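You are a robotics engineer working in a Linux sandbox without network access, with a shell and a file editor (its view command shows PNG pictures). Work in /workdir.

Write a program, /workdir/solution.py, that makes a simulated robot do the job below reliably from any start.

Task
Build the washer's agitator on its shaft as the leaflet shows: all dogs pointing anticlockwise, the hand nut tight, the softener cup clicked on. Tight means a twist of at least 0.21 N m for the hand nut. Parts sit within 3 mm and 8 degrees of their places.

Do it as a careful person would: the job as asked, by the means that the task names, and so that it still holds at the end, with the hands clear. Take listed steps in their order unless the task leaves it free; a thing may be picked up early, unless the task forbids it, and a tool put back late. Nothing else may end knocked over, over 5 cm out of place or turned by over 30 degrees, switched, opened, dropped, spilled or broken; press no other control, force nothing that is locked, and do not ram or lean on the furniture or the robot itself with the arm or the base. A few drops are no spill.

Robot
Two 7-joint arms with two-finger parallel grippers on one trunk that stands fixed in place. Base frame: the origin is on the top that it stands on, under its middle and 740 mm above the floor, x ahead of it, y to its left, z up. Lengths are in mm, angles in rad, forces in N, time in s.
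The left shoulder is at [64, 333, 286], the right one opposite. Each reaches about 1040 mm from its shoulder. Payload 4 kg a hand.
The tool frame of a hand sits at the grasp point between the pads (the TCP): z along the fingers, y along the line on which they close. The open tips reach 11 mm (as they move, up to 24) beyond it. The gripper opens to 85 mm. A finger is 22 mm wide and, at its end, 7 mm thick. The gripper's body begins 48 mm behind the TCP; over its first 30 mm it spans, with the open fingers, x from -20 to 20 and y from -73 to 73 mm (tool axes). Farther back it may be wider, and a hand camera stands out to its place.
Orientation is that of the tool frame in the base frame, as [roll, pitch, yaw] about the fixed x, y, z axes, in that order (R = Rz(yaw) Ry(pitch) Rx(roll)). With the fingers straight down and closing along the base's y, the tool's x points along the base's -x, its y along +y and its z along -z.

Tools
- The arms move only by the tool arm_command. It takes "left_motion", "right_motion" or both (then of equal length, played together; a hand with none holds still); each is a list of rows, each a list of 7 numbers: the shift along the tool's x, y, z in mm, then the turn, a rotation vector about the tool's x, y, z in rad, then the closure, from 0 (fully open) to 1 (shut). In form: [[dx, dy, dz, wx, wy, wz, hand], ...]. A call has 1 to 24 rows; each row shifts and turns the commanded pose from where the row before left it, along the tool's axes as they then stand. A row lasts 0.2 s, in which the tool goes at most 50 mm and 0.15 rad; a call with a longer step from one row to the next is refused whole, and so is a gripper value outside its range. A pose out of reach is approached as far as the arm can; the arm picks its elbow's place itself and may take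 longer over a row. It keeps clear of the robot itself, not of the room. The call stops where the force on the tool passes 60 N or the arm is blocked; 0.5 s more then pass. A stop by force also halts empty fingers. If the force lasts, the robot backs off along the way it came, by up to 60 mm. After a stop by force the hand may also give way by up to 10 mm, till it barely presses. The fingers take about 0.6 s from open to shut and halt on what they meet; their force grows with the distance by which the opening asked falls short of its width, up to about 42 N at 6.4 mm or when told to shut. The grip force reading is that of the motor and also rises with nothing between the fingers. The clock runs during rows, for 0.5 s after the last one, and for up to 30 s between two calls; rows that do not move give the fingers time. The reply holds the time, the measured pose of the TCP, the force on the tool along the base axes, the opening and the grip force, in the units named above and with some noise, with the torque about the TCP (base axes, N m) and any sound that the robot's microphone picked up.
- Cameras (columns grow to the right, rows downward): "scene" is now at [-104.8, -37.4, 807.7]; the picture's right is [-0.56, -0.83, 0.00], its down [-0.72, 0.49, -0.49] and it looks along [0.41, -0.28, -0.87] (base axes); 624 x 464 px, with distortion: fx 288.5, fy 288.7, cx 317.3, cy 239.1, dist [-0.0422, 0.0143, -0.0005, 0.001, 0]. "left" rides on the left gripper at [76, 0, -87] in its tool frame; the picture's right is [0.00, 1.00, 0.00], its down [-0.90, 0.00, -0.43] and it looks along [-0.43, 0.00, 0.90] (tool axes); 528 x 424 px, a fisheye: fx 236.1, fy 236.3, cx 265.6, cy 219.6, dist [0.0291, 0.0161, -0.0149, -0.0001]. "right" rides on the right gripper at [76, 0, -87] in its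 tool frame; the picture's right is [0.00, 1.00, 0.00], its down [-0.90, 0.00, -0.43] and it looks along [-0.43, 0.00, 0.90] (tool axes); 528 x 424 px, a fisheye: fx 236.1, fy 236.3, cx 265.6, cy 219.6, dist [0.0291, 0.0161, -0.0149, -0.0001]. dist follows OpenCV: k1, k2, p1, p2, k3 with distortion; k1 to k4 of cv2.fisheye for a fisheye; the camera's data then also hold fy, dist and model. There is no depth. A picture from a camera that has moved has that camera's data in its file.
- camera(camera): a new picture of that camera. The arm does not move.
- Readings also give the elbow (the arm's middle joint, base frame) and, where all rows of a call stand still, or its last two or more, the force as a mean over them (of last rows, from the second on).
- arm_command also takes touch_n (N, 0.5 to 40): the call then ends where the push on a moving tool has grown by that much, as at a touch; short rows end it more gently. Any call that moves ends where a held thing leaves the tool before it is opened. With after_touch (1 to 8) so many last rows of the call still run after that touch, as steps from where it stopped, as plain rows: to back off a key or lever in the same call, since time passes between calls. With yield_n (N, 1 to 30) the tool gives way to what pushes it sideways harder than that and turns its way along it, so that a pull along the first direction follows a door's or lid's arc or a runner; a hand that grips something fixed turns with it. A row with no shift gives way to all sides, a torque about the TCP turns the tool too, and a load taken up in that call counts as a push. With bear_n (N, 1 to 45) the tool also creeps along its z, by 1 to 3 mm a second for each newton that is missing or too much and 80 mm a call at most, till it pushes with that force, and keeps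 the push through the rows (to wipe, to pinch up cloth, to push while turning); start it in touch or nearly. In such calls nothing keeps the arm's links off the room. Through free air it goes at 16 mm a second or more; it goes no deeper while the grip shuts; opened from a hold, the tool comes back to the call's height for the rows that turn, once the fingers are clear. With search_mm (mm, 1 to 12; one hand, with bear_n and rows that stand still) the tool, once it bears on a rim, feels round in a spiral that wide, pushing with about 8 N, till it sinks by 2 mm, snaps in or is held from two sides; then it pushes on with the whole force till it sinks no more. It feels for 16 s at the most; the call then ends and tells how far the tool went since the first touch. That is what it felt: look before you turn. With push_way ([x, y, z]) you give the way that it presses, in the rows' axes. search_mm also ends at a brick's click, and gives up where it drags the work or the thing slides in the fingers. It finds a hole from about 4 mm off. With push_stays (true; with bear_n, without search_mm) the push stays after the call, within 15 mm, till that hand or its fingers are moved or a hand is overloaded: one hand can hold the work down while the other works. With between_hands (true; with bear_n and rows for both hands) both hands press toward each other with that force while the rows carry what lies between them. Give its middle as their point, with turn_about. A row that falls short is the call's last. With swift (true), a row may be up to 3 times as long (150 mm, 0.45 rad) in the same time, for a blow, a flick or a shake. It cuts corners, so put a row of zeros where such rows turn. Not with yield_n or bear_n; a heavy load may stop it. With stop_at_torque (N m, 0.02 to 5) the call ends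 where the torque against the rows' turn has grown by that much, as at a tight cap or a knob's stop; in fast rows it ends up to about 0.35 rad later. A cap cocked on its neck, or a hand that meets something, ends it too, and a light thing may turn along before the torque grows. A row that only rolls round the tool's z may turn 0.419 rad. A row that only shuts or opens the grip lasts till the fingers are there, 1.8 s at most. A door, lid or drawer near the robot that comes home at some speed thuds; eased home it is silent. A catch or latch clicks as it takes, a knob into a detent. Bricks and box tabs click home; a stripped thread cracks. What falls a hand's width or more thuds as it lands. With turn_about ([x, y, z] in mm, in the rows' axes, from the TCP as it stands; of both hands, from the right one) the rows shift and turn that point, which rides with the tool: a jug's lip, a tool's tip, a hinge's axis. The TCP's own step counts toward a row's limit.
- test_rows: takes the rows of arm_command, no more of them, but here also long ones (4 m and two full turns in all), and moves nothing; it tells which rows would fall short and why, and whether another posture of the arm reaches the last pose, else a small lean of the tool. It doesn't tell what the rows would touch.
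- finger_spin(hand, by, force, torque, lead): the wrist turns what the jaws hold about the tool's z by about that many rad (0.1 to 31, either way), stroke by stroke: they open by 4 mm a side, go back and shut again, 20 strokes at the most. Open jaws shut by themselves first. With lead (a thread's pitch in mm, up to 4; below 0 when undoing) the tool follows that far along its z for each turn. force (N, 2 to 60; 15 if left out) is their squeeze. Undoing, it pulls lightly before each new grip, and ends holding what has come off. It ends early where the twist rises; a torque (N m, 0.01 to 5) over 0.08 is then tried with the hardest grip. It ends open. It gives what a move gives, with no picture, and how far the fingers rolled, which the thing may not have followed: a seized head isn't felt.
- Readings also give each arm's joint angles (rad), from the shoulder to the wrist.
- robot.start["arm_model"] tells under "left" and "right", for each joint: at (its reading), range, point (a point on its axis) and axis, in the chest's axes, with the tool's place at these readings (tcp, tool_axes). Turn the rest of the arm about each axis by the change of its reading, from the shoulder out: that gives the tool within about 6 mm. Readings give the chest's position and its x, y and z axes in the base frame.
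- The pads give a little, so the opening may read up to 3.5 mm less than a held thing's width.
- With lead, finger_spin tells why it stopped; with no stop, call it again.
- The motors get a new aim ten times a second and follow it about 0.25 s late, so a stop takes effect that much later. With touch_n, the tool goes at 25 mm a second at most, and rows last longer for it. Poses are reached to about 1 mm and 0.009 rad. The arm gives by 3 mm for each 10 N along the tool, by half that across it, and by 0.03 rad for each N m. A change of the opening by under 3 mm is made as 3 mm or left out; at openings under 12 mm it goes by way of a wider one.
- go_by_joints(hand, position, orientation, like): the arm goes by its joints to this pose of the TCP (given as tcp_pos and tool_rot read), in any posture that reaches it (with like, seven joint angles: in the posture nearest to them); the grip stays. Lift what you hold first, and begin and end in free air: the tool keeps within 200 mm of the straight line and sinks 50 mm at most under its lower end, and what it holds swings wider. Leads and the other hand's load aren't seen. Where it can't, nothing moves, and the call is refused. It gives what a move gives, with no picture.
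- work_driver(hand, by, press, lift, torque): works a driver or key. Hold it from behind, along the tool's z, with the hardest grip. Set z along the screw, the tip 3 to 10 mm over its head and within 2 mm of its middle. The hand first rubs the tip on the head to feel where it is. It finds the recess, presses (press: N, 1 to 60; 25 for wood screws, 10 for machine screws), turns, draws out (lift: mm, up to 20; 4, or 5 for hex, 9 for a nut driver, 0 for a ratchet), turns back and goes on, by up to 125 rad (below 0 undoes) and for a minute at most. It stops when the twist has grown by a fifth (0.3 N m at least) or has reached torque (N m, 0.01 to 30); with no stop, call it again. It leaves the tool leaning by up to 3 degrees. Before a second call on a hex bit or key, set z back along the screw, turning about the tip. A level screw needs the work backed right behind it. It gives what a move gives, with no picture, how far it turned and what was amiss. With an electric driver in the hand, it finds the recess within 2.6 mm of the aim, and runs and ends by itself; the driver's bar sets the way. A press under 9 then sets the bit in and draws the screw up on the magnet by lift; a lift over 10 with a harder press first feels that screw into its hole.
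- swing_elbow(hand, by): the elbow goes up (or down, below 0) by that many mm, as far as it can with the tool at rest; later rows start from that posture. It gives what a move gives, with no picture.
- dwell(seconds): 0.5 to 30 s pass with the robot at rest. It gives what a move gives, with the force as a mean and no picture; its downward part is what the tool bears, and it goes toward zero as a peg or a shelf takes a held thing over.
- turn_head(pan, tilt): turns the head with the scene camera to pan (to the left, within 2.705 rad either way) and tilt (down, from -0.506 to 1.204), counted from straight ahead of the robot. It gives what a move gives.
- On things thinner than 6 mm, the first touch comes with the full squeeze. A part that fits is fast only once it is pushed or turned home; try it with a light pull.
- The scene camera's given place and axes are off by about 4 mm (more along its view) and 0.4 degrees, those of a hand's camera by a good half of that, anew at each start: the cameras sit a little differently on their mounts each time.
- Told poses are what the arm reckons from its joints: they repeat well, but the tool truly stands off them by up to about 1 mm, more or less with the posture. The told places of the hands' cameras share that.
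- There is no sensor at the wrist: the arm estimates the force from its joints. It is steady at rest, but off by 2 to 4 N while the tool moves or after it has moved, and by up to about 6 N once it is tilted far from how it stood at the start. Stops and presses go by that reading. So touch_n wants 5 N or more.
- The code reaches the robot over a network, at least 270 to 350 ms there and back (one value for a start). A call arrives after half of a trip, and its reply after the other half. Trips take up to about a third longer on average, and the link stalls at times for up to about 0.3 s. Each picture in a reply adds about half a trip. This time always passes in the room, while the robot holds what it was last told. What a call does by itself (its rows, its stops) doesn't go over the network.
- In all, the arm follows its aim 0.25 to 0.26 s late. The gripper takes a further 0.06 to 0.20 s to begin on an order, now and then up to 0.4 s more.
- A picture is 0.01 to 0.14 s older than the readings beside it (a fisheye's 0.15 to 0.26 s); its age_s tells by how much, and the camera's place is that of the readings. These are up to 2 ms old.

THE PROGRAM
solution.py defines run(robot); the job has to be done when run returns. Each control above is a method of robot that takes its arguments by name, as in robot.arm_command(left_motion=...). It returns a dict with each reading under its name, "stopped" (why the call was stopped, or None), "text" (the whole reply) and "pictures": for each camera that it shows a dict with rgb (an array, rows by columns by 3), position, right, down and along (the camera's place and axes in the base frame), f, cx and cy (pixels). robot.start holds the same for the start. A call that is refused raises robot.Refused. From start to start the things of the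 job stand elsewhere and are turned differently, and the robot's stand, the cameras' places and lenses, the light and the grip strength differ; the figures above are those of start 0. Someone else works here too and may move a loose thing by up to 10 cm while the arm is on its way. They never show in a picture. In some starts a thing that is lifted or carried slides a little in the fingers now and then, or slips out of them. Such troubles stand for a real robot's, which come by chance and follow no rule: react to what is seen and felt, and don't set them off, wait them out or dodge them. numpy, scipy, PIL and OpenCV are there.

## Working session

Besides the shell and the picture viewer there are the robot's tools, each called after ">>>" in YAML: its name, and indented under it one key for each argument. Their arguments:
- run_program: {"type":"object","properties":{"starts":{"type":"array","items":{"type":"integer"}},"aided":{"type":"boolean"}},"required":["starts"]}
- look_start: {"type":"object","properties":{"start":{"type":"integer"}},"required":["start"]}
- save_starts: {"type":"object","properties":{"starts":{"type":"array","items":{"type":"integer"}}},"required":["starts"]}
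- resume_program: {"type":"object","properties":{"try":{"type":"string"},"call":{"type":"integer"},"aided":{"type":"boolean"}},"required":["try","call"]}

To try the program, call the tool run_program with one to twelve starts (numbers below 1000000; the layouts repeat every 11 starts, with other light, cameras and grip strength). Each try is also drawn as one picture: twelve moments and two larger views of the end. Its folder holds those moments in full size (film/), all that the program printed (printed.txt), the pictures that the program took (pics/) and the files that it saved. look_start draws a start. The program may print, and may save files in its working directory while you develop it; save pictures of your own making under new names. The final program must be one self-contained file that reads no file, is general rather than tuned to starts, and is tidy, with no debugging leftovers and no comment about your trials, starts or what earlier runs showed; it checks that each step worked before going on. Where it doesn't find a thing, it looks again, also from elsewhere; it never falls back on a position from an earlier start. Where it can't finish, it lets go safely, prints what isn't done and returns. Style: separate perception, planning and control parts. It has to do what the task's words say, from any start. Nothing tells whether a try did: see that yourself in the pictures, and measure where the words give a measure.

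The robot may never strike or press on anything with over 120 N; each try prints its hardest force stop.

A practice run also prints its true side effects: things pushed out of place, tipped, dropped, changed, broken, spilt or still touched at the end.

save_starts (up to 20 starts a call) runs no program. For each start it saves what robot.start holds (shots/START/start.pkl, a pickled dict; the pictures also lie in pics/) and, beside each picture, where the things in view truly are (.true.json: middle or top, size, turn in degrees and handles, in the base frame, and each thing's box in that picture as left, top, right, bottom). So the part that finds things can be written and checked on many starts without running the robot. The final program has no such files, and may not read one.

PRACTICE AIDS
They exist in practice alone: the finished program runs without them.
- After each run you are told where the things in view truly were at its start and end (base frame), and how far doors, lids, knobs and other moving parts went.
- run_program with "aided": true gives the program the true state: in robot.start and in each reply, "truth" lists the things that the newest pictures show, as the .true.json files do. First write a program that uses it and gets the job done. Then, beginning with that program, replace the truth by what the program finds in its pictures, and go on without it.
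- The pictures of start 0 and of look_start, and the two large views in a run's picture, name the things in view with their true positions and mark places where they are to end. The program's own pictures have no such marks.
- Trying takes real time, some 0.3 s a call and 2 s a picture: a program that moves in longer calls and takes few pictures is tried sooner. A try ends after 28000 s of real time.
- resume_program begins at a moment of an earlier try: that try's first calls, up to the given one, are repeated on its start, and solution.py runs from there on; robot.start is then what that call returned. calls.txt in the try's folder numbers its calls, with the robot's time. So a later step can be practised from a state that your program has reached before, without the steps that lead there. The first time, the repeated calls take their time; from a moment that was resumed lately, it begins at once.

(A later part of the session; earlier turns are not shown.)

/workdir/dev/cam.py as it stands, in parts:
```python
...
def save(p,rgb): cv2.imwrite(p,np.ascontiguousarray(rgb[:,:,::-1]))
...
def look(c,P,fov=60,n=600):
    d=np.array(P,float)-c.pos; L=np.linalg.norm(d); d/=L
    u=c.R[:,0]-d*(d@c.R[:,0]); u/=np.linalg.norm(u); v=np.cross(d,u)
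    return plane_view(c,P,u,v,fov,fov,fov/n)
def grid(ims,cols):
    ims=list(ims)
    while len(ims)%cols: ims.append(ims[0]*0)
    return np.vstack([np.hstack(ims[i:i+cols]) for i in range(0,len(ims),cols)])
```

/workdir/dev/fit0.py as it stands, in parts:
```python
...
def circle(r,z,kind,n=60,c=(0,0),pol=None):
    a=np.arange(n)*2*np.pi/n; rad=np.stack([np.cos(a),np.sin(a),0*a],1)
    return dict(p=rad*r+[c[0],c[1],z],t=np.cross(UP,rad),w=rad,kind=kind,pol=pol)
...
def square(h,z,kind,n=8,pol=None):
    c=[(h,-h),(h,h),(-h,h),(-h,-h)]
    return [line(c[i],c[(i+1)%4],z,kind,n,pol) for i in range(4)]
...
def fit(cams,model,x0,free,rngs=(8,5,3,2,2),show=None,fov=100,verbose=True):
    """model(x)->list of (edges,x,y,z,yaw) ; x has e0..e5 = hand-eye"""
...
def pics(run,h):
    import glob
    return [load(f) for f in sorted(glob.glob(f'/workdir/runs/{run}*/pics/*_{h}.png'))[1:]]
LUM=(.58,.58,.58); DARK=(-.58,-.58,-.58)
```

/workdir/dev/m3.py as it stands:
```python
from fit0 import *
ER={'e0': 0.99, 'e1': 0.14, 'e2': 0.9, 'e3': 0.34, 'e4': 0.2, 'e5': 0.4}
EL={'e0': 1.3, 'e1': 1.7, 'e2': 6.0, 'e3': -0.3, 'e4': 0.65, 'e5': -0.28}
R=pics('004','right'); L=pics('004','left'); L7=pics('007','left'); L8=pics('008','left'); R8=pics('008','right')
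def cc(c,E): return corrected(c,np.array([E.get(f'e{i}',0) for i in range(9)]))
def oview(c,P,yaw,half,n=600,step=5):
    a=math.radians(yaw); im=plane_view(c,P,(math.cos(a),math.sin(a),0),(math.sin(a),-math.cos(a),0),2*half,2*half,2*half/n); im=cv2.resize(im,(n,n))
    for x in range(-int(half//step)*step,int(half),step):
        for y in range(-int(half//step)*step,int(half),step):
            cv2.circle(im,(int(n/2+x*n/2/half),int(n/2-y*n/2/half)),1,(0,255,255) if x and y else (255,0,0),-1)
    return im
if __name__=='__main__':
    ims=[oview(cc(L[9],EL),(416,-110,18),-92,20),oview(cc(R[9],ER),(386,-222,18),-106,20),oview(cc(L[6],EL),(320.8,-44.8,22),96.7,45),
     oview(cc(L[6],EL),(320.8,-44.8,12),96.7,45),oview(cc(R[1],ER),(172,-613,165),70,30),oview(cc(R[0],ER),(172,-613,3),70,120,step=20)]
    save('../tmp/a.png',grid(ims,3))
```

View /workdir/tmp/a.png

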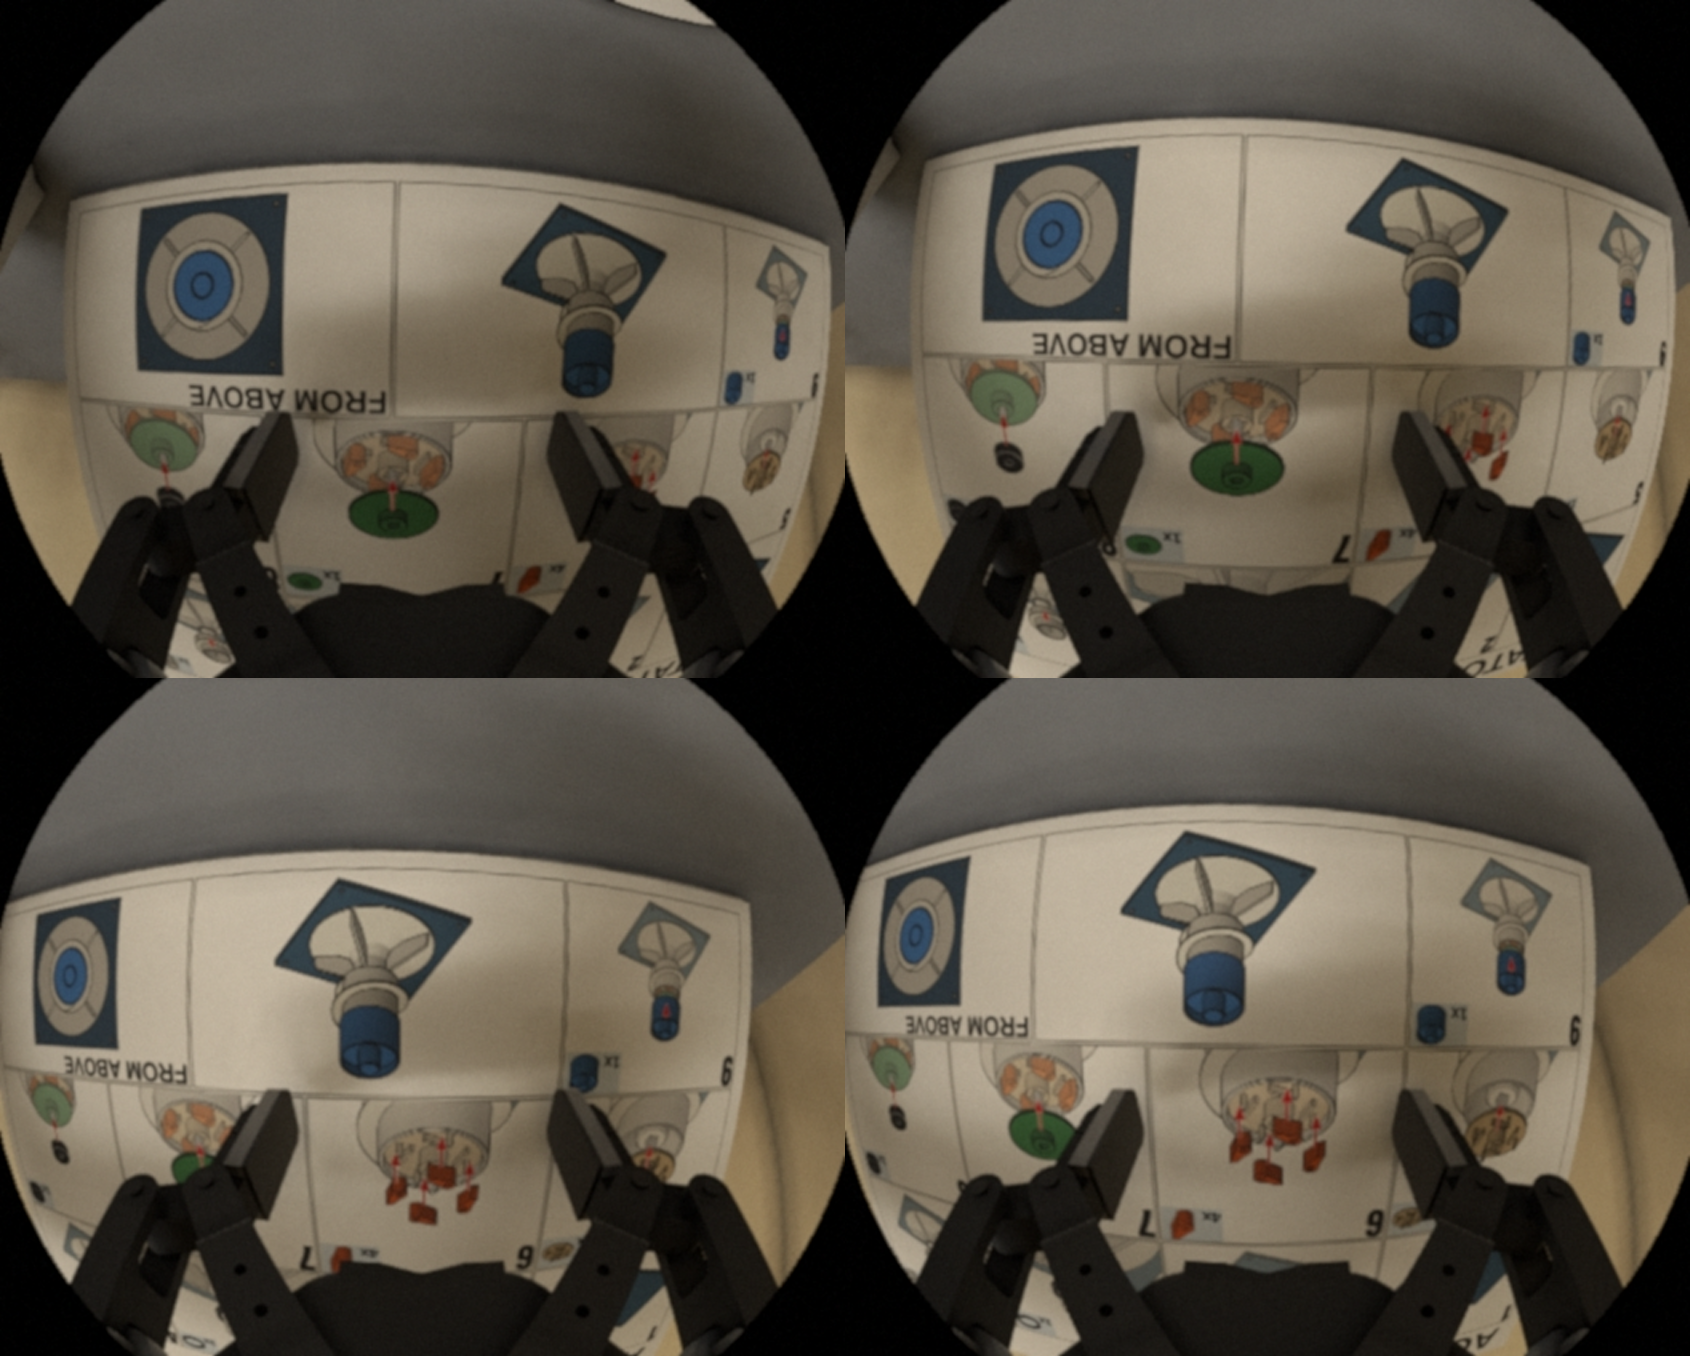

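```bash
cd /workdir/dev; cat m4.py | head -40; python -c "
from m3 import *
R9=pics('009','right')
ims=[oview(cc(R9[i],ER),(200.2,-249.4,z),0,15,n=400) for i in (1,3) for z in (193,231)]
ims+=[look(cc(R9[i],ER),(200.2,-249.4,210),60,400) for i in (2,4,5,0)]
save('../tmp/a.png',grid(ims,4))
for c in R9: print(c.pos.round(1))
"
```

```text
from m3 import *
OR=(.8,-.1,-.6)
def dog(x):
    h=circle(x['R'],18,'all',24,pol=OR); k=h['w'][:,1]<.45
    for a in 'ptw': h[a]=h[a][k]
    return [([h,circle(x['r'],18,'all',16,pol=DARK),line((x['a'],4),(x['b'],x['c']),18,'all',pol=OR),line((x['b'],x['c']),(x['d'],x['e']),18,'all',5,pol=OR,m=.25),line((x['d'],x['e']),(x['f'],4),18,'all',pol=OR)],x['x'],x['y'],0,x['yaw'])]
d=dict(R=6.6,r=2.9,a=5.3,b=3,c=21,d=-2,e=18.2,f=-5.3)
fit([L[9]],dog,dict(x=407.3,y=-109.5,yaw=-92,**d,**EL),['x','y',*d],(4,2,2))
fit([R[9]],dog,dict(x=381,y=-220,yaw=-106,**d,**ER),['x','y',*d],(4,2,2))
def ring(x): return [([circle(x['R'],8,'far',pol=DARK),circle(x['R'],0,'near',pol=DARK),circle(x['r'],8,'near',pol=LUM)],x['x'],x['y'],0,0)]
fit(R[5:7],ring,dict(x=324,y=-410,R=29,r=22.5,**ER),['x','y','R','r'],(4,2,2))
def nut(x): return [([circle(x['R'],17,'far',pol=DARK),circle(x['R'],0,'near',pol=DARK),circle(x['r'],17,'all',20,pol=DARK)],x['x'],x['y'],0,0)]
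fit(R[7:9],nut,dict(x=402,y=-277,R=16,r=4.2,**ER),['x','y','R','r'],(4,2,2))
G=(-.5,1,-.5)
def ret(x): return [([circle(x['R'],x['h'],'far',pol=G),circle(x['R'],x['h2'],'near',pol=G),circle(x['rh'],16,'all',24,pol=DARK),circle(x['rb'],16,'all',24)],x['x'],x['y'],0,0)]
fit(R[3:5],ret,dict(x=379.5,y=-552,R=38,h=4,h2=3,rh=4.2,rb=12,**ER),['x','y','R','rh','rb'],(4,2,2))
def aug(x): return [([circle(x['R'],94,'far',pol=LUM),circle(x['r'],94,'all'),circle(x['rb'],x['zb'],'all',40,pol=DARK),circle(x['r'],x['zb'],'all',40,pol=DARK)],x['x'],x['y'],0,0)]
x=fit(L[3:6],aug,dict(x=165,y=-35,R=47,r=43,rb=22.5,zb=10,**EL),['x','y','R','r','rb','zb'],(6,4,2,2),show='../tmp/a.png')
B=(-.7,0,.7)
def cup(x): return [([circle(x['R'],x['h'],'far',pol=B),circle(x['r'],x['h'],'all',pol=DARK),circle(x['rk'],97,'far',40),circle(x['R'],0,'near',pol=B)],x['x'],x['y'],0,0)]
x=fit(L[10:12],cup,dict(x=417,y=99,R=51,r=48,rk=16,h=85,**EL),['x','y','R','r','rk','h'],(6,4,2,2),show='../tmp/b.png')
def base(x): return [([circle(x['R'],x['h'],'all',pol=LUM),*square(x['s'],165,'all',pol=DARK)],x['x'],x['y'],0,x['yaw'])]
x=fit(R[0:2],base,dict(x=172,y=-613,R=104,s=6.5,h=4,yaw=70,**ER),['x','y','R','h','s','yaw'],(6,4,2,2))
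BL=(-.7,0,.7)
def plate(x): return [(square(x['s'],x['h'],'far',20,pol=BL)+square(x['s'],0,'near',20,pol=BL),x['x'],x['y'],0,x['yaw'])]
x=fit(L8+L[:2],plate,dict(x=206,y=-246,s=125,h=10,yaw=0,**EL),['x','y','h','s','yaw'],(6,4,2,2))
def shaft(x): return [(square(x['s'],x['h'],'far',8,pol=(.7,0,-.7))+[circle(x['r'],x['H'],'far',24,pol=(.7,0,-.7))],x['x'],x['y'],0,x['yaw'])]
x=fit(L[:2],shaft,dict(x=204,y=-248.5,s=6,h=192,r=3.8,H=230,yaw=0,**EL),['x','y','h','s','yaw','r','H'],(10,6,4,2,2),show='../tmp/c.png')
ims=[cv2.imread(f'../tmp/{n}.png') for n in 'abc']
cv2.imwrite('../tmp/a.png',np.vstack([np.hstack([ims[0],ims[0][:,:450]*0]),np.hstack(ims[1:])]))
[ 326.9 -177.4  468.1]
[ 201.2 -248.6  346.5]
[ 266.6 -211.6  347.9]
[ 201.2 -249.5  348.4]
[ 186.6 -174.5  347. ]
[ 259.7 -297.6  346.5]
[327.4   0.7 386.7]
[ 272.3 -172.2  355.8]
```

View /workdir/tmp/a.png

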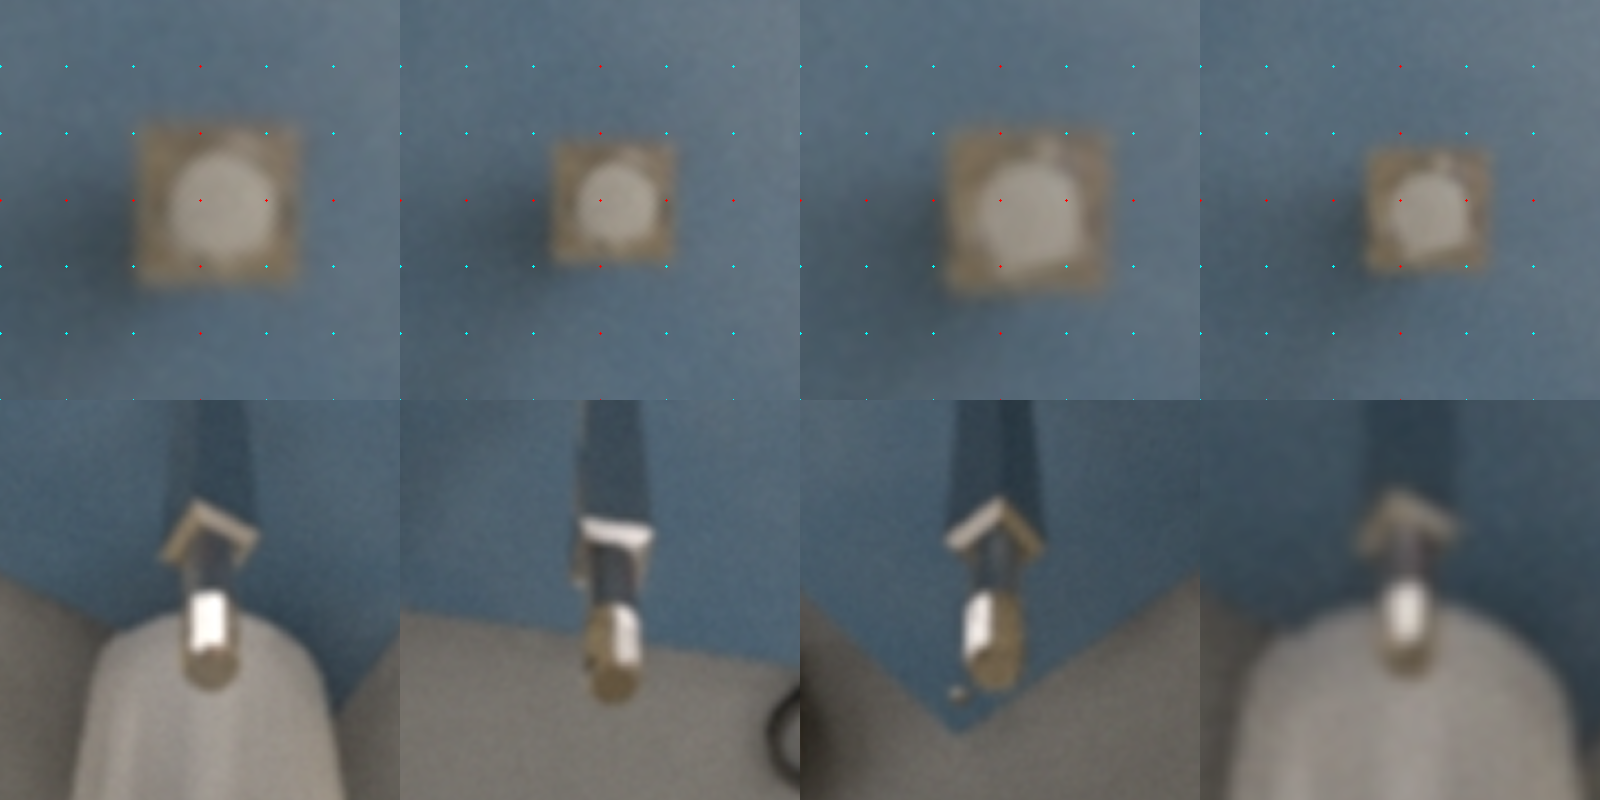

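```bash
cd /workdir/dev; python m4.py 2>&1 | head -20
cat > ex1.py <<'EOF'
import numpy as np, math
from scipy.spatial.transform import Rotation as Rot
def down(yaw, tilt=0.0):
    a=math.radians(yaw)
    x=np.array([math.cos(a),math.sin(a),0]); z=np.array([0,0,-1.0])
    R=np.stack([x,np.cross(z,x),z],1)
    return R@Rot.from_rotvec([0,-math.radians(tilt),0]).as_matrix()
def closure(w): return float(np.interp(w,[0,8.9,12.9,17,34.4,51.1,68.5,85],[1,.9,.85,.8,.6,.4,.2,0]))
def reach(w): return 11+math.sqrt(57.5**2-(w/2-5.7)**2)-44
class A:
    def __init__(s,robot,h,g=None):
        s.r=robot; s.h=h; s.last=robot.start; s.p,s.R=s.pose(); s.g=closure(s.last[h+'_grip_width']) if s.last[h+'_grasp_force']<8 else 1.0
    def pose(s):
        return np.array(s.last[s.h+'_tcp_pos'],float), Rot.from_euler('xyz',s.last[s.h+'_tool_rot']).as_matrix()
    def rep(s,tag=''):
        r=s.last;h=s.h
        extra=[l for l in r['text'].split('\n') if not l.startswith(('left','right','chest','head','t:'))]
        print(tag,h,'aim',np.round(s.p,1),'at',r[h+'_tcp_pos'],r[h+'_tool_rot'],'F',r[h+'_contact_force'],'M',r[h+'_moment'],'w',r[h+'_grip_width'],r[h+'_grasp_force'],'t',r['t'],*extra)
    def send(s,rows,**k):
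        s.last=s.r.arm_command(**{s.h+'_motion':rows},**k)
        if s.last['stopped'] or 'bear_n' in k or 'yield_n' in k: s.p=s.pose()[0]
        return s.last
    def move(s,p,R=None,step=45,tag='',quiet=False,**k):
        p=np.array(p,float); R=s.R if R is None else R; p0,R0=s.p,s.R
        w=Rot.from_matrix(R0.T@R).as_rotvec()
        n=max(1,math.ceil(np.linalg.norm(p-p0)/step),math.ceil(np.linalg.norm(w)/0.14))
        rows=[[*map(float,(R0@Rot.from_rotvec(w*i/n).as_matrix()).T@(p-p0)/n),*map(float,w/n),s.g] for i in range(n)]
        s.p,s.R=p,R
        for i in range(0,n,24):
            if s.send(rows[i:i+24],**k)['stopped']: break
        if not quiet: s.rep(tag)
        return s.last
    def settle(s,p,tol=.35):
        p=np.array(p,float)
        for i in range(5):
            e=p-s.pose()[0]
            if np.linalg.norm(e[:2])<tol and abs(e[2])<.6: break
            s.move(s.p+.8*e,quiet=True)
        s.rep(f'settled {i}')
    def go(s,p,R=None,**k): s.move(p,R,quiet=True,**k); s.settle(p)
    def dz(s,d,**k): return s.move(s.p+[0,0,d],**k)
    def grip(s,w):
        s.g=closure(w); s.send([[0,0,0,0,0,0,s.g]]*2); s.rep('grip')
    def joints(s,p,R,like=None):
        k={} if like is None else {'like':like}
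        s.last=s.r.go_by_joints(hand=s.h,position=[float(v) for v in p],orientation=[float(v) for v in Rot.from_matrix(R).as_euler('xyz')],**k)
        s.p,s.R=np.array(p,float),R; s.rep('joints')
    def pic(s,c=None):
        s.last=s.r.dwell(seconds=.5); return s.r.camera(camera=c or s.h)['pictures'][c or s.h]
S=np.array([201.8,-250.2,0])
Z=np.array([0,0,1.])
EOF
cat ex1.py > ../solution.py; cat >> ../solution.py <<'EOF'
def run(robot):
    import os; print(os.path.exists('/workdir/dev/cam.py'))
    L=A(robot,'left'); R=A(robot,'right')
    L.joints([450,350,400],down(0),[0,0.3,0,1.2,0,1.6,0])
    B=np.array([172.3,-613,0])
    R.joints(B+Z*300,down(-20),[-1.1,0.1,0,1.6,0,1.5,0]); R.pic()
    R.grip(70)
    R.go(B+Z*175); R.pic(); R.grip(0); R.pic()
    R.dz(20,step=10); R.pic(); R.dz(235,step=30); R.pic()
    L.joints([520,-330,130],down(30,60),None) if False else None
    R.move([260,-480,430],down(-20),step=30); R.move(S+Z*430,down(0),step=30); R.pic(); R.pic('scene')
    R.go(S+Z*415); R.pic()
    R.move(S+Z*185+(R.p-R.pose()[0]),step=5,touch_n=10,tag='insert'); R.pic(); R.pic('scene')
EOF
```

```text
{'x': 407.39, 'y': -109.53, 'R': 6.54, 'r': 2.9, 'a': 5.27, 'b': 2.92, 'c': 21.16, 'd': -2.17, 'e': 17.99, 'f': -5.28}
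 med res [0.09]
{'x': 381.5, 'y': -220.25, 'R': 6.59, 'r': 2.64, 'a': 5.48, 'b': 3.08, 'c': 21.08, 'd': -2.03, 'e': 17.95, 'f': -5.21}
 med res [0.08]
{'x': 324.49, 'y': -410.3, 'R': 29.07, 'r': 22.76}
 med res [0.28, 0.49]
{'x': 402.59, 'y': -276.72, 'R': 16.05, 'r': 4.48}
 med res [0.2, 0.51]
{'x': 379.49, 'y': -552.14, 'R': 37.85, 'rh': 4.48, 'rb': 11.81}
 med res [0.24, 0.25]
{'x': 163.9, 'y': -34.91, 'R': 46.57, 'r': 42.78, 'rb': 22.11, 'zb': 12.38}
 med res [0.23, 0.22, 0.31]
{'x': 415.88, 'y': 99.43, 'R': 50.99, 'r': 47.75, 'rk': 15.98, 'h': 77.54}
 med res [0.11, 0.23]
{'x': 172.48, 'y': -613.2, 'R': 107.48, 'h': -1.82, 's': 6.25, 'yaw': 69.25}
 med res [0.23, 0.23]
{'x': 200.22, 'y': -249.38, 'h': 12.11, 's': 123.79, 'yaw': 0.06}
 med res [0.39, 0.21, 0.89, 0.31, 0.15, 0.71, 0.59, 0.24, 0.52, 0.3, 0.74, 0.35, 0.25, 0.29, 0.42, 0.74, 0.66, 0.4, 0.34]
{'x': 198.02, 'y': -249.74, 'h': 189.78, 's': 6.45, 'yaw': 0.82, 'r': 5.72, 'H': 207.54}
 med res [0.25, 0.1]
```

>>> run_program:
  starts: [0]

```text
start 0: the program ran to its end; ended at 53 s after 31 calls; force stops 0; side effects: agitator base is still touched; picture: runs/010_start0/film.png
truly, at the start (base frame, mm): vaned base middle [171.0, -612.0, 83.0], turned 70.0 degrees; thrust ring middle [323.0, -409.0, 4.0], turned 33.0 degrees; spiral auger middle [165.0, -35.0, 47.0], turned 94.0 degrees; drive cam middle [321.0, -45.0, 12.0], turned 97.0 degrees; agitator dog middle [68.0, 118.0, 9.0], turned 15.0 degrees; agitator dog middle [386.0, -222.0, 9.0], turned -106.0 degrees; agitator dog middle [311.0, 223.0, 9.0], turned 51.0 degrees; agitator dog middle [416.0, -110.0, 9.0], turned -92.0 degrees; dog retainer middle [378.0, -551.0, 8.0], turned -159.0 degrees; hand nut middle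 [401.0, -276.0, 9.0], turned -53.0 degrees; softener cup middle [417.0, 99.0, 48.0], turned 148.0 degrees
truly, at the end (base frame, mm): vaned base middle [204.0, -250.0, 314.0], turned 90.0 degrees; thrust ring middle [323.0, -409.0, 4.0], turned 33.0 degrees; spiral auger middle [165.0, -35.0, 47.0], turned 94.0 degrees; drive cam middle [321.0, -45.0, 12.0], turned 97.0 degrees; agitator dog middle [68.0, 118.0, 9.0], turned 15.0 degrees; agitator dog middle [386.0, -222.0, 9.0], turned -106.0 degrees; agitator dog middle [311.0, 223.0, 9.0], turned 51.0 degrees; agitator dog middle [416.0, -110.0, 9.0], turned -92.0 degrees; dog retainer middle [378.0, -551.0, 8.0], turned -159.0 degrees; hand nut middle [401.0, -276.0, 9.0], turned -53.0 degrees; softener cup middle [417.0, 99.0, 48.0], turned 148.0 degrees
True
joints left aim [450. 350. 400.] at [449.7, 349.9, 400.6] [-3.141, -0.004, -0.005] F [1.9, -1.3, -0.2] M [0.28, 0.19, -0.01] w 85.3 0.0 t 7.4
joints right aim [ 172.3 -613.   300. ] at [171.8, -613.3, 299.7] [-3.14, -0.002, -0.349] F [1.5, -0.3, 0.4] M [0.14, 0.12, -0.03] w 85.3 0.2 t 18.3
grip right aim [ 172.3 -613.   300. ] at [171.9, -613.3, 299.7] [-3.14, -0.002, -0.349] F [1.6, -0.1, 0.3] M [0.11, 0.14, -0.04] w 69.9 0.1 t 21.6
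settled 0 right aim [ 172.3 -613.   175. ] at [172.4, -613.2, 175.1] [-3.138, 0.0, -0.348] F [-0.5, -0.8, 0.5] M [-0.09, -0.18, 0.11] w 70.5 0.1 t 23.1
grip right aim [ 172.3 -613.   175. ] at [171.9, -612.5, 175.2] [-3.14, -0.002, -0.348] F [-0.4, -0.1, -0.3] M [-0.29, -0.14, -0.06] w 43.7 41.7 t 27.2
 right aim [ 172.3 -613.   195. ] at [171.9, -612.8, 195.1] [-3.14, -0.002, -0.349] F [-0.3, -1.5, -2.0] M [-0.03, -0.04, -0.08] w 43.7 41.9 t 30.3
 right aim [ 172.3 -613.   430. ] at [172.1, -612.2, 430.4] [-3.14, 0.0, -0.349] F [1.5, -1.4, -4.9] M [-0.03, 0.3, -0.29] w 43.7 41.8 t 34.5
 right aim [ 260. -480.  430.] at [260.2, -479.8, 429.5] [-3.138, -0.002, -0.349] F [0.8, -1.1, -4.8] M [-0.06, -0.16, -0.06] w 43.7 41.8 t 38.6
 right aim [ 201.8 -250.2  430. ] at [201.7, -250.2, 429.5] [-3.14, 0.002, 0.004] F [0.5, -2.1, -4.3] M [0.06, 0.07, 0.01] w 43.2 42.3 t 41.2
settled 0 right aim [ 201.8 -250.2  415. ] at [201.9, -250.4, 414.6] [-3.14, 0.002, 0.004] F [0.2, -1.1, -3.9] M [0.07, 0.06, 0.05] w 43.2 41.3 t 46.0
insert right aim [ 202.1 -250.6  407. ] at [202.1, -250.6, 407.0] [-3.142, 0.0, 0.004] F [0.0, -0.5, -2.3] M [-0.23, -0.04, 0.15] w 43.2 42.0 t 49.5 stopped in row 4 (right hand): the force on the tool changed by as much as was asked; the commanded pose now lies on the row's line, as far along as the tool got
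```

```bash
cd /workdir/dev; cat > sheet.py <<'EOF'
import sys,glob
from cam import *
run=sys.argv[1]; f=sorted(glob.glob(f'/workdir/runs/{run}*/pics/*.png')); f=[x for x in f if '/000_' not in x]
if len(sys.argv)>2: f=eval('f['+sys.argv[2]+']') if ':' in sys.argv[2] else [f[int(i)] for i in sys.argv[2].split(',')]
ims=[]
for x in f:
    im=cv2.resize(cv2.imread(x),(528,424)); cv2.putText(im,x.split('/')[-1][:-4],(2,14),0,.5,(0,255,255),1); ims.append(im)
cv2.imwrite('/workdir/tmp/a.png',grid(ims,min(3,len(ims))))
EOF
python sheet.py 010; cat ../runs/010*/calls.txt | cut -c1-100
```

```text
1 7.4 s go_by_joints
2 18.3 s go_by_joints
3 19.6 s dwell
4 19.9 s camera
5 21.6 s arm_command
6 23.1 s arm_command
7 24.4 s dwell
8 24.8 s camera
9 27.2 s arm_command
10 28.5 s dwell
11 28.9 s camera
12 30.3 s arm_command
13 31.6 s dwell
14 32.0 s camera
15 34.5 s arm_command
16 35.9 s dwell
17 36.2 s camera
18 38.6 s arm_command
19 41.2 s arm_command
20 42.5 s dwell
21 42.9 s camera
22 44.4 s dwell
23 44.7 s camera
24 46.0 s arm_command
25 47.3 s dwell
26 47.6 s camera
27 49.5 s arm_command
28 50.8 s dwell
29 51.1 s camera
30 52.6 s dwell
31 53.0 s camera
```

View /workdir/tmp/a.png

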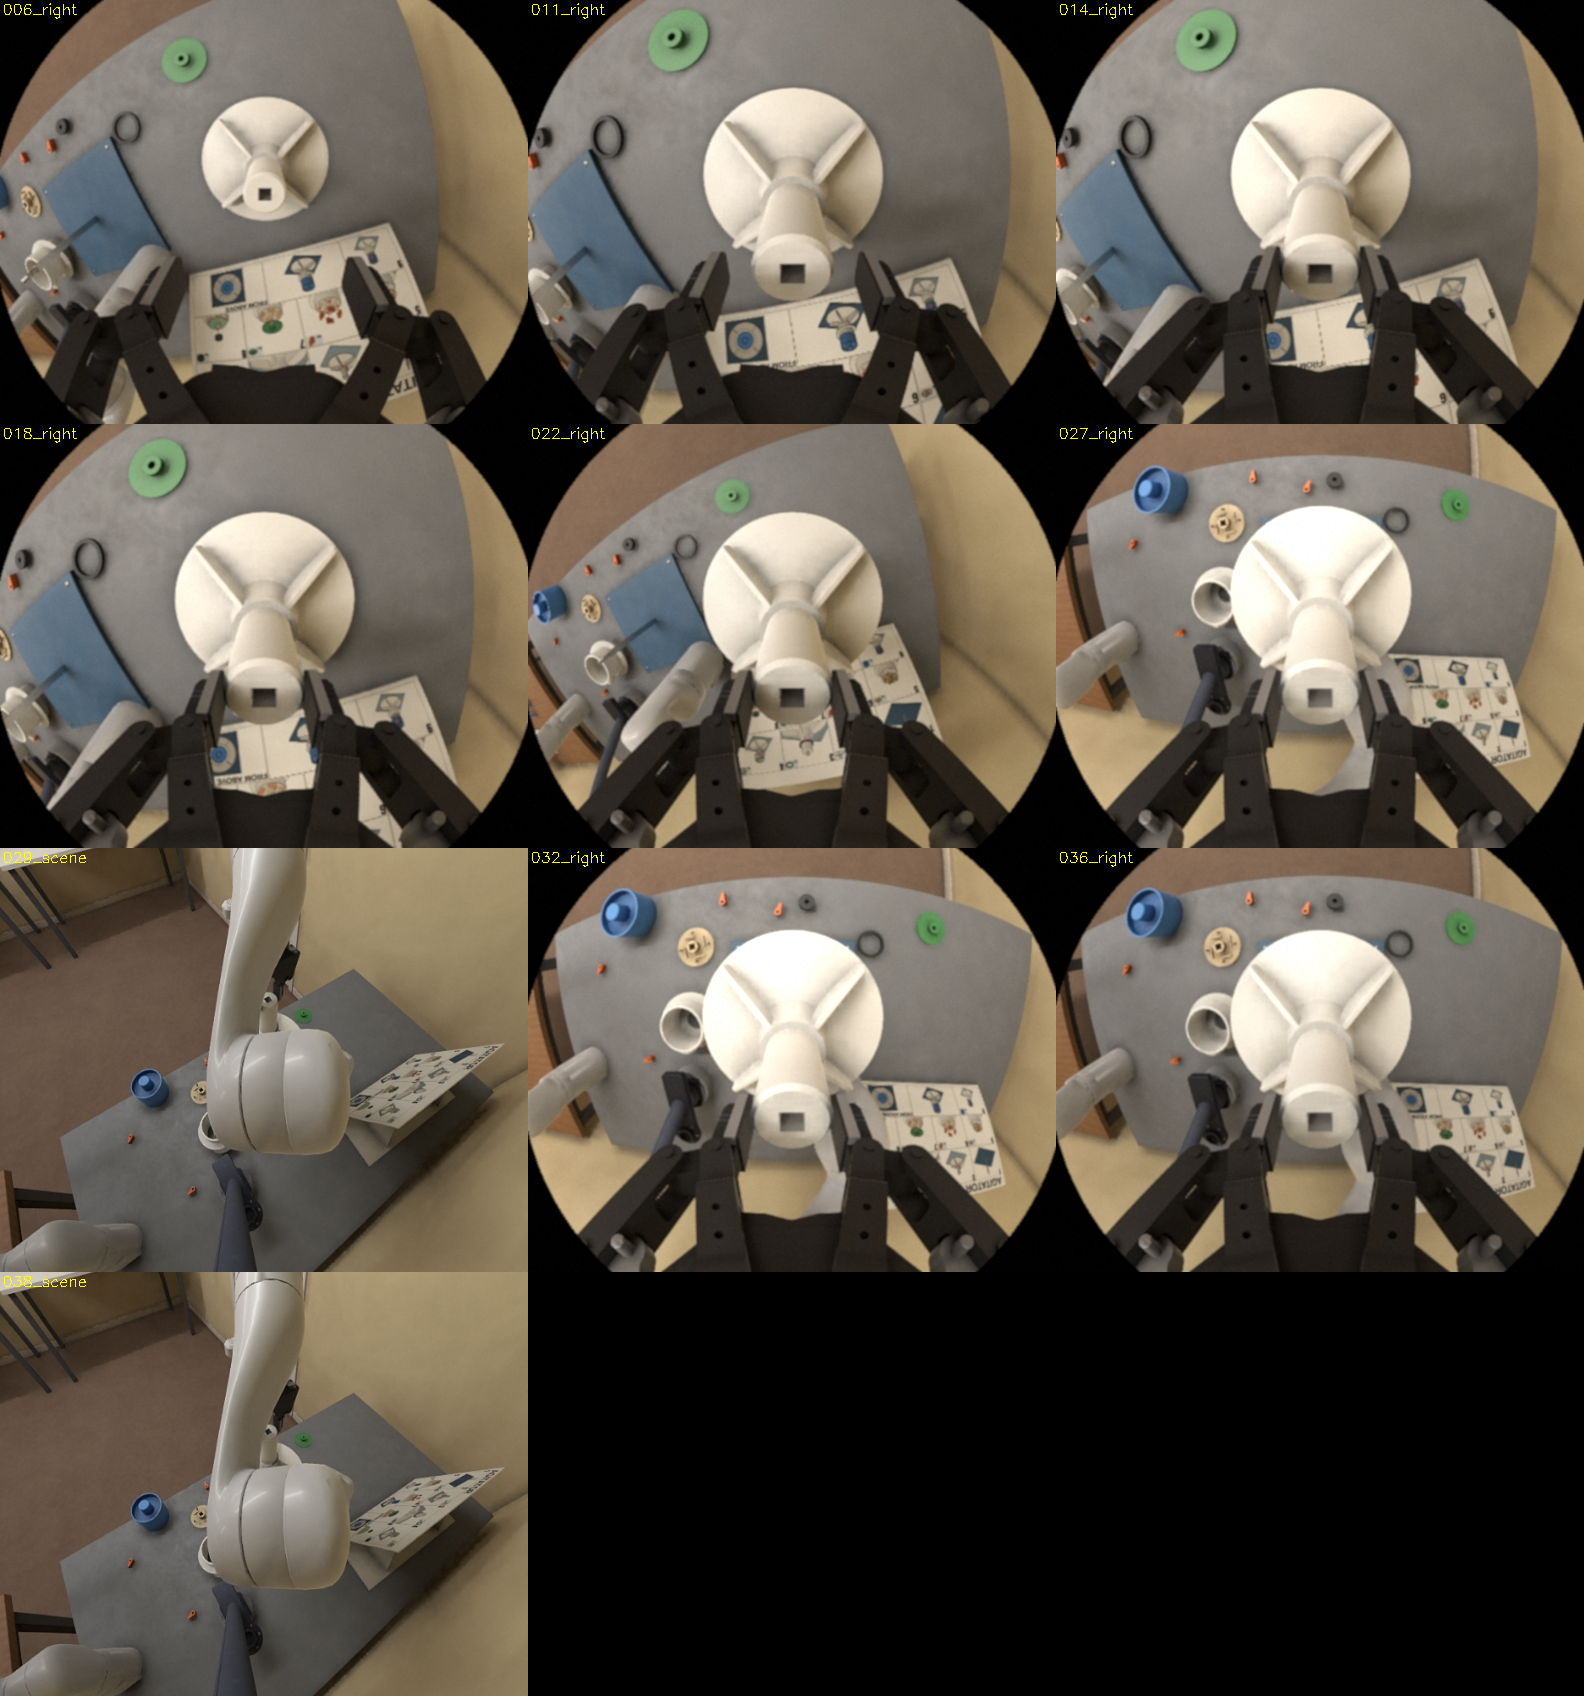

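```bash
cd /workdir/dev; cat > m5.py <<'EOF'
from m3 import *
P=pics('010','right') ; 
import glob
fs=sorted(glob.glob('../runs/010*/pics/*_right.png'))[1:]
def base(x): return [([circle(x['R'],x['h'],'all',pol=LUM)],x['x'],x['y'],x['z'],0),(square(x['s'],165,'all',pol=DARK),x['x2'],x['y2'],x['z'],x['yaw'])]
x=fit(P[0:2]+R[0:2],base,dict(x=172,y=-613,x2=172,y2=-613,z=0,R=104,s=6.5,h=4,yaw=70,**ER),['x','y','x2','y2','R','h','s','yaw'],(6,4,2,2),show='../tmp/a.png')
for i,(t,yaw) in enumerate([((172,-613,0),70),((172,-613,0),70),((172,-613,0),70),((172,-613,20),70),((172,-613,255),70),((201.8,-250,254.5),0),((201.8,-250,239.6),0),((202,-250.6,232),0)]):
    y=dict(x); y.update(x=t[0],y=t[1],x2=t[0],y2=t[1],z=t[2],yaw=yaw)
    fit([P[i]],base,y,['x','y','x2','y2','yaw'],(6,4,2,2))
EOF
python m5.py
```

```text
{'x': 172.14, 'y': -613.2, 'x2': 172.49, 'y2': -613.09, 'R': 105.34, 'h': 3.95, 's': 6.28, 'yaw': 69.6}
 med res [0.16, 0.23, 0.18, 0.25]
{'x': 172.25, 'y': -612.98, 'x2': 171.85, 'y2': -613.04, 'yaw': 69.88}
 med res [0.12]
{'x': 172.1, 'y': -612.91, 'x2': 171.52, 'y2': -612.83, 'yaw': 70.02}
 med res [0.07]
{'x': 172.19, 'y': -612.75, 'x2': 171.73, 'y2': -612.72, 'yaw': 69.34}
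 med res [0.09]
{'x': 172.29, 'y': -612.02, 'x2': 171.76, 'y2': -612.66, 'yaw': 69.42}
 med res [0.13]
{'x': 172.26, 'y': -611.59, 'x2': 171.81, 'y2': -612.15, 'yaw': 70.51}
 med res [0.14]
{'x': 208.55, 'y': -250.03, 'x2': 200.64, 'y2': -250.3, 'yaw': 0.64}
 med res [0.17]
{'x': 208.57, 'y': -250.37, 'x2': 201.37, 'y2': -250.63, 'yaw': 0.71}
 med res [0.19]
{'x': 208.16, 'y': -250.58, 'x2': 201.66, 'y2': -250.81, 'yaw': 0.44}
 med res [0.18]
```

```bash
cd /workdir/dev; sed -i "s/'t',r\['t'\],\*extra)/'q',r[h+'_joint angles'],'t',r['t'],*extra)/" ex1.py
cat > ../solution.py <<'EOF'
import sys; sys.path.insert(0,'/workdir/dev')
from ex1 import *
def run(robot):
    L=A(robot,'left'); R=A(robot,'right')
    L.joints([300,0,260],down(-110,-70),None); L.pic()
    R.pic()
    R.move([260,-480,430],down(-20),step=30); R.pic()
    R.move([300,-330,430],down(0),step=30); R.pic(); L.pic()
    R.move([300,-200,430],down(0),step=30); R.pic(); L.pic()
    R.move(S+Z*430,down(0),step=10); R.pic(); L.pic()
    R.go(S+Z*415); R.pic()
    R.move(S+Z*185+(R.p-R.pose()[0]),step=5,touch_n=10,tag='insert'); R.pic(); L.pic()
EOF
```

```text
(no output)
```

>>> resume_program:
  try: "010_start0"
  call: 16

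```text
start 0: the program ran to its end; ended at 87 s after 32 calls; force stops 0; side effects: agitator base is still touched; picture: runs/011_start0/film.png
truly, at the start (base frame, mm): vaned base middle [171.0, -612.0, 83.0], turned 70.0 degrees; thrust ring middle [323.0, -409.0, 4.0], turned 33.0 degrees; spiral auger middle [165.0, -35.0, 47.0], turned 94.0 degrees; drive cam middle [321.0, -45.0, 12.0], turned 97.0 degrees; agitator dog middle [68.0, 118.0, 9.0], turned 15.0 degrees; agitator dog middle [386.0, -222.0, 9.0], turned -106.0 degrees; agitator dog middle [311.0, 223.0, 9.0], turned 51.0 degrees; agitator dog middle [416.0, -110.0, 9.0], turned -92.0 degrees; dog retainer middle [378.0, -551.0, 8.0], turned -159.0 degrees; hand nut middle [401.0, -276.0, 9.0], turned -53.0 degrees; softener cup middle [417.0, 99.0, 48.0], turned 148.0 degrees
truly, at the end (base frame, mm): vaned base middle [200.0, -250.0, 95.0], turned 89.0 degrees; thrust ring middle [323.0, -409.0, 4.0], turned 33.0 degrees; spiral auger middle [165.0, -35.0, 47.0], turned 94.0 degrees; drive cam middle [321.0, -45.0, 12.0], turned 97.0 degrees; agitator dog middle [68.0, 118.0, 9.0], turned 15.0 degrees; agitator dog middle [386.0, -222.0, 9.0], turned -106.0 degrees; agitator dog middle [311.0, 223.0, 9.0], turned 51.0 degrees; agitator dog middle [416.0, -110.0, 9.0], turned -92.0 degrees; dog retainer middle [378.0, -551.0, 8.0], turned -159.0 degrees; hand nut middle [401.0, -276.0, 9.0], turned -53.0 degrees; softener cup middle [417.0, 99.0, 48.0], turned 148.0 degrees
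joints left aim [300.   0. 260.] at [300.4, 0.2, 259.7] [-3.133, -1.222, -1.927] F [0.5, 0.7, -1.6] M [-0.29, 0.25, 0.1] w 85.3 0.0 q [-0.572, 0.883, -1.133, 2.155, -0.792, 0.651, 2.239] t 43.2
 right aim [ 260. -480.  430.] at [260.3, -479.2, 429.5] [3.142, 0.0, -0.351] F [0.6, -1.1, -5.7] M [0.02, 0.17, -0.2] w 43.7 41.8 q [-1.381, -0.169, -0.567, 1.587, -0.091, 1.696, 0.457] t 49.0
 right aim [ 300. -330.  430.] at [300.3, -330.2, 429.3] [3.141, -0.003, -0.002] F [0.8, -0.3, -3.0] M [-0.26, 0.11, -0.29] w 43.7 41.6 q [-1.244, -0.295, -0.819, 1.602, -0.218, 1.737, 0.408] t 53.0
 right aim [ 300. -200.  430.] at [299.8, -200.1, 428.9] [3.141, -0.005, -0.004] F [0.3, 0.6, -4.3] M [-0.17, -0.1, 0.13] w 43.7 41.3 q [-1.26, -0.438, -1.047, 1.538, -0.389, 1.812, 0.154] t 58.6
 right aim [ 201.8 -250.2  430. ] at [202.2, -249.7, 430.3] [-3.133, -0.005, -0.005] F [4.4, 1.3, -2.9] M [0.58, 0.08, -0.28] w 43.7 41.9 q [-0.942, -0.564, -0.541, 1.724, -0.305, 1.899, 0.367] t 65.6
settled 0 right aim [ 201.8 -250.2  415. ] at [201.6, -250.0, 414.8] [3.141, 0.002, 0.0] F [0.8, -0.1, -2.8] M [0.07, -0.18, -0.04] w 43.7 41.4 q [-0.939, -0.574, -0.555, 1.775, -0.304, 1.859, 0.37] t 70.4 the right upper arm leant on something, up to 5 N
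insert right aim [ 201.7 -250.9  187.6] at [201.7, -250.9, 187.6] [3.14, 0.007, 0.004] F [2.7, 0.2, -2.8] M [0.09, 0.41, -0.08] w 43.7 41.3 q [-1.105, -0.559, -0.963, 2.429, -0.503, 1.115, 0.464] t 83.4 stopped in row 22 (right hand): the force on the tool changed by as much as was asked; the commanded pose now lies on the row's line, as far along as the tool got
```

```bash
cd /workdir/dev; python sheet.py 011 3:
```

```text
(no output)
```

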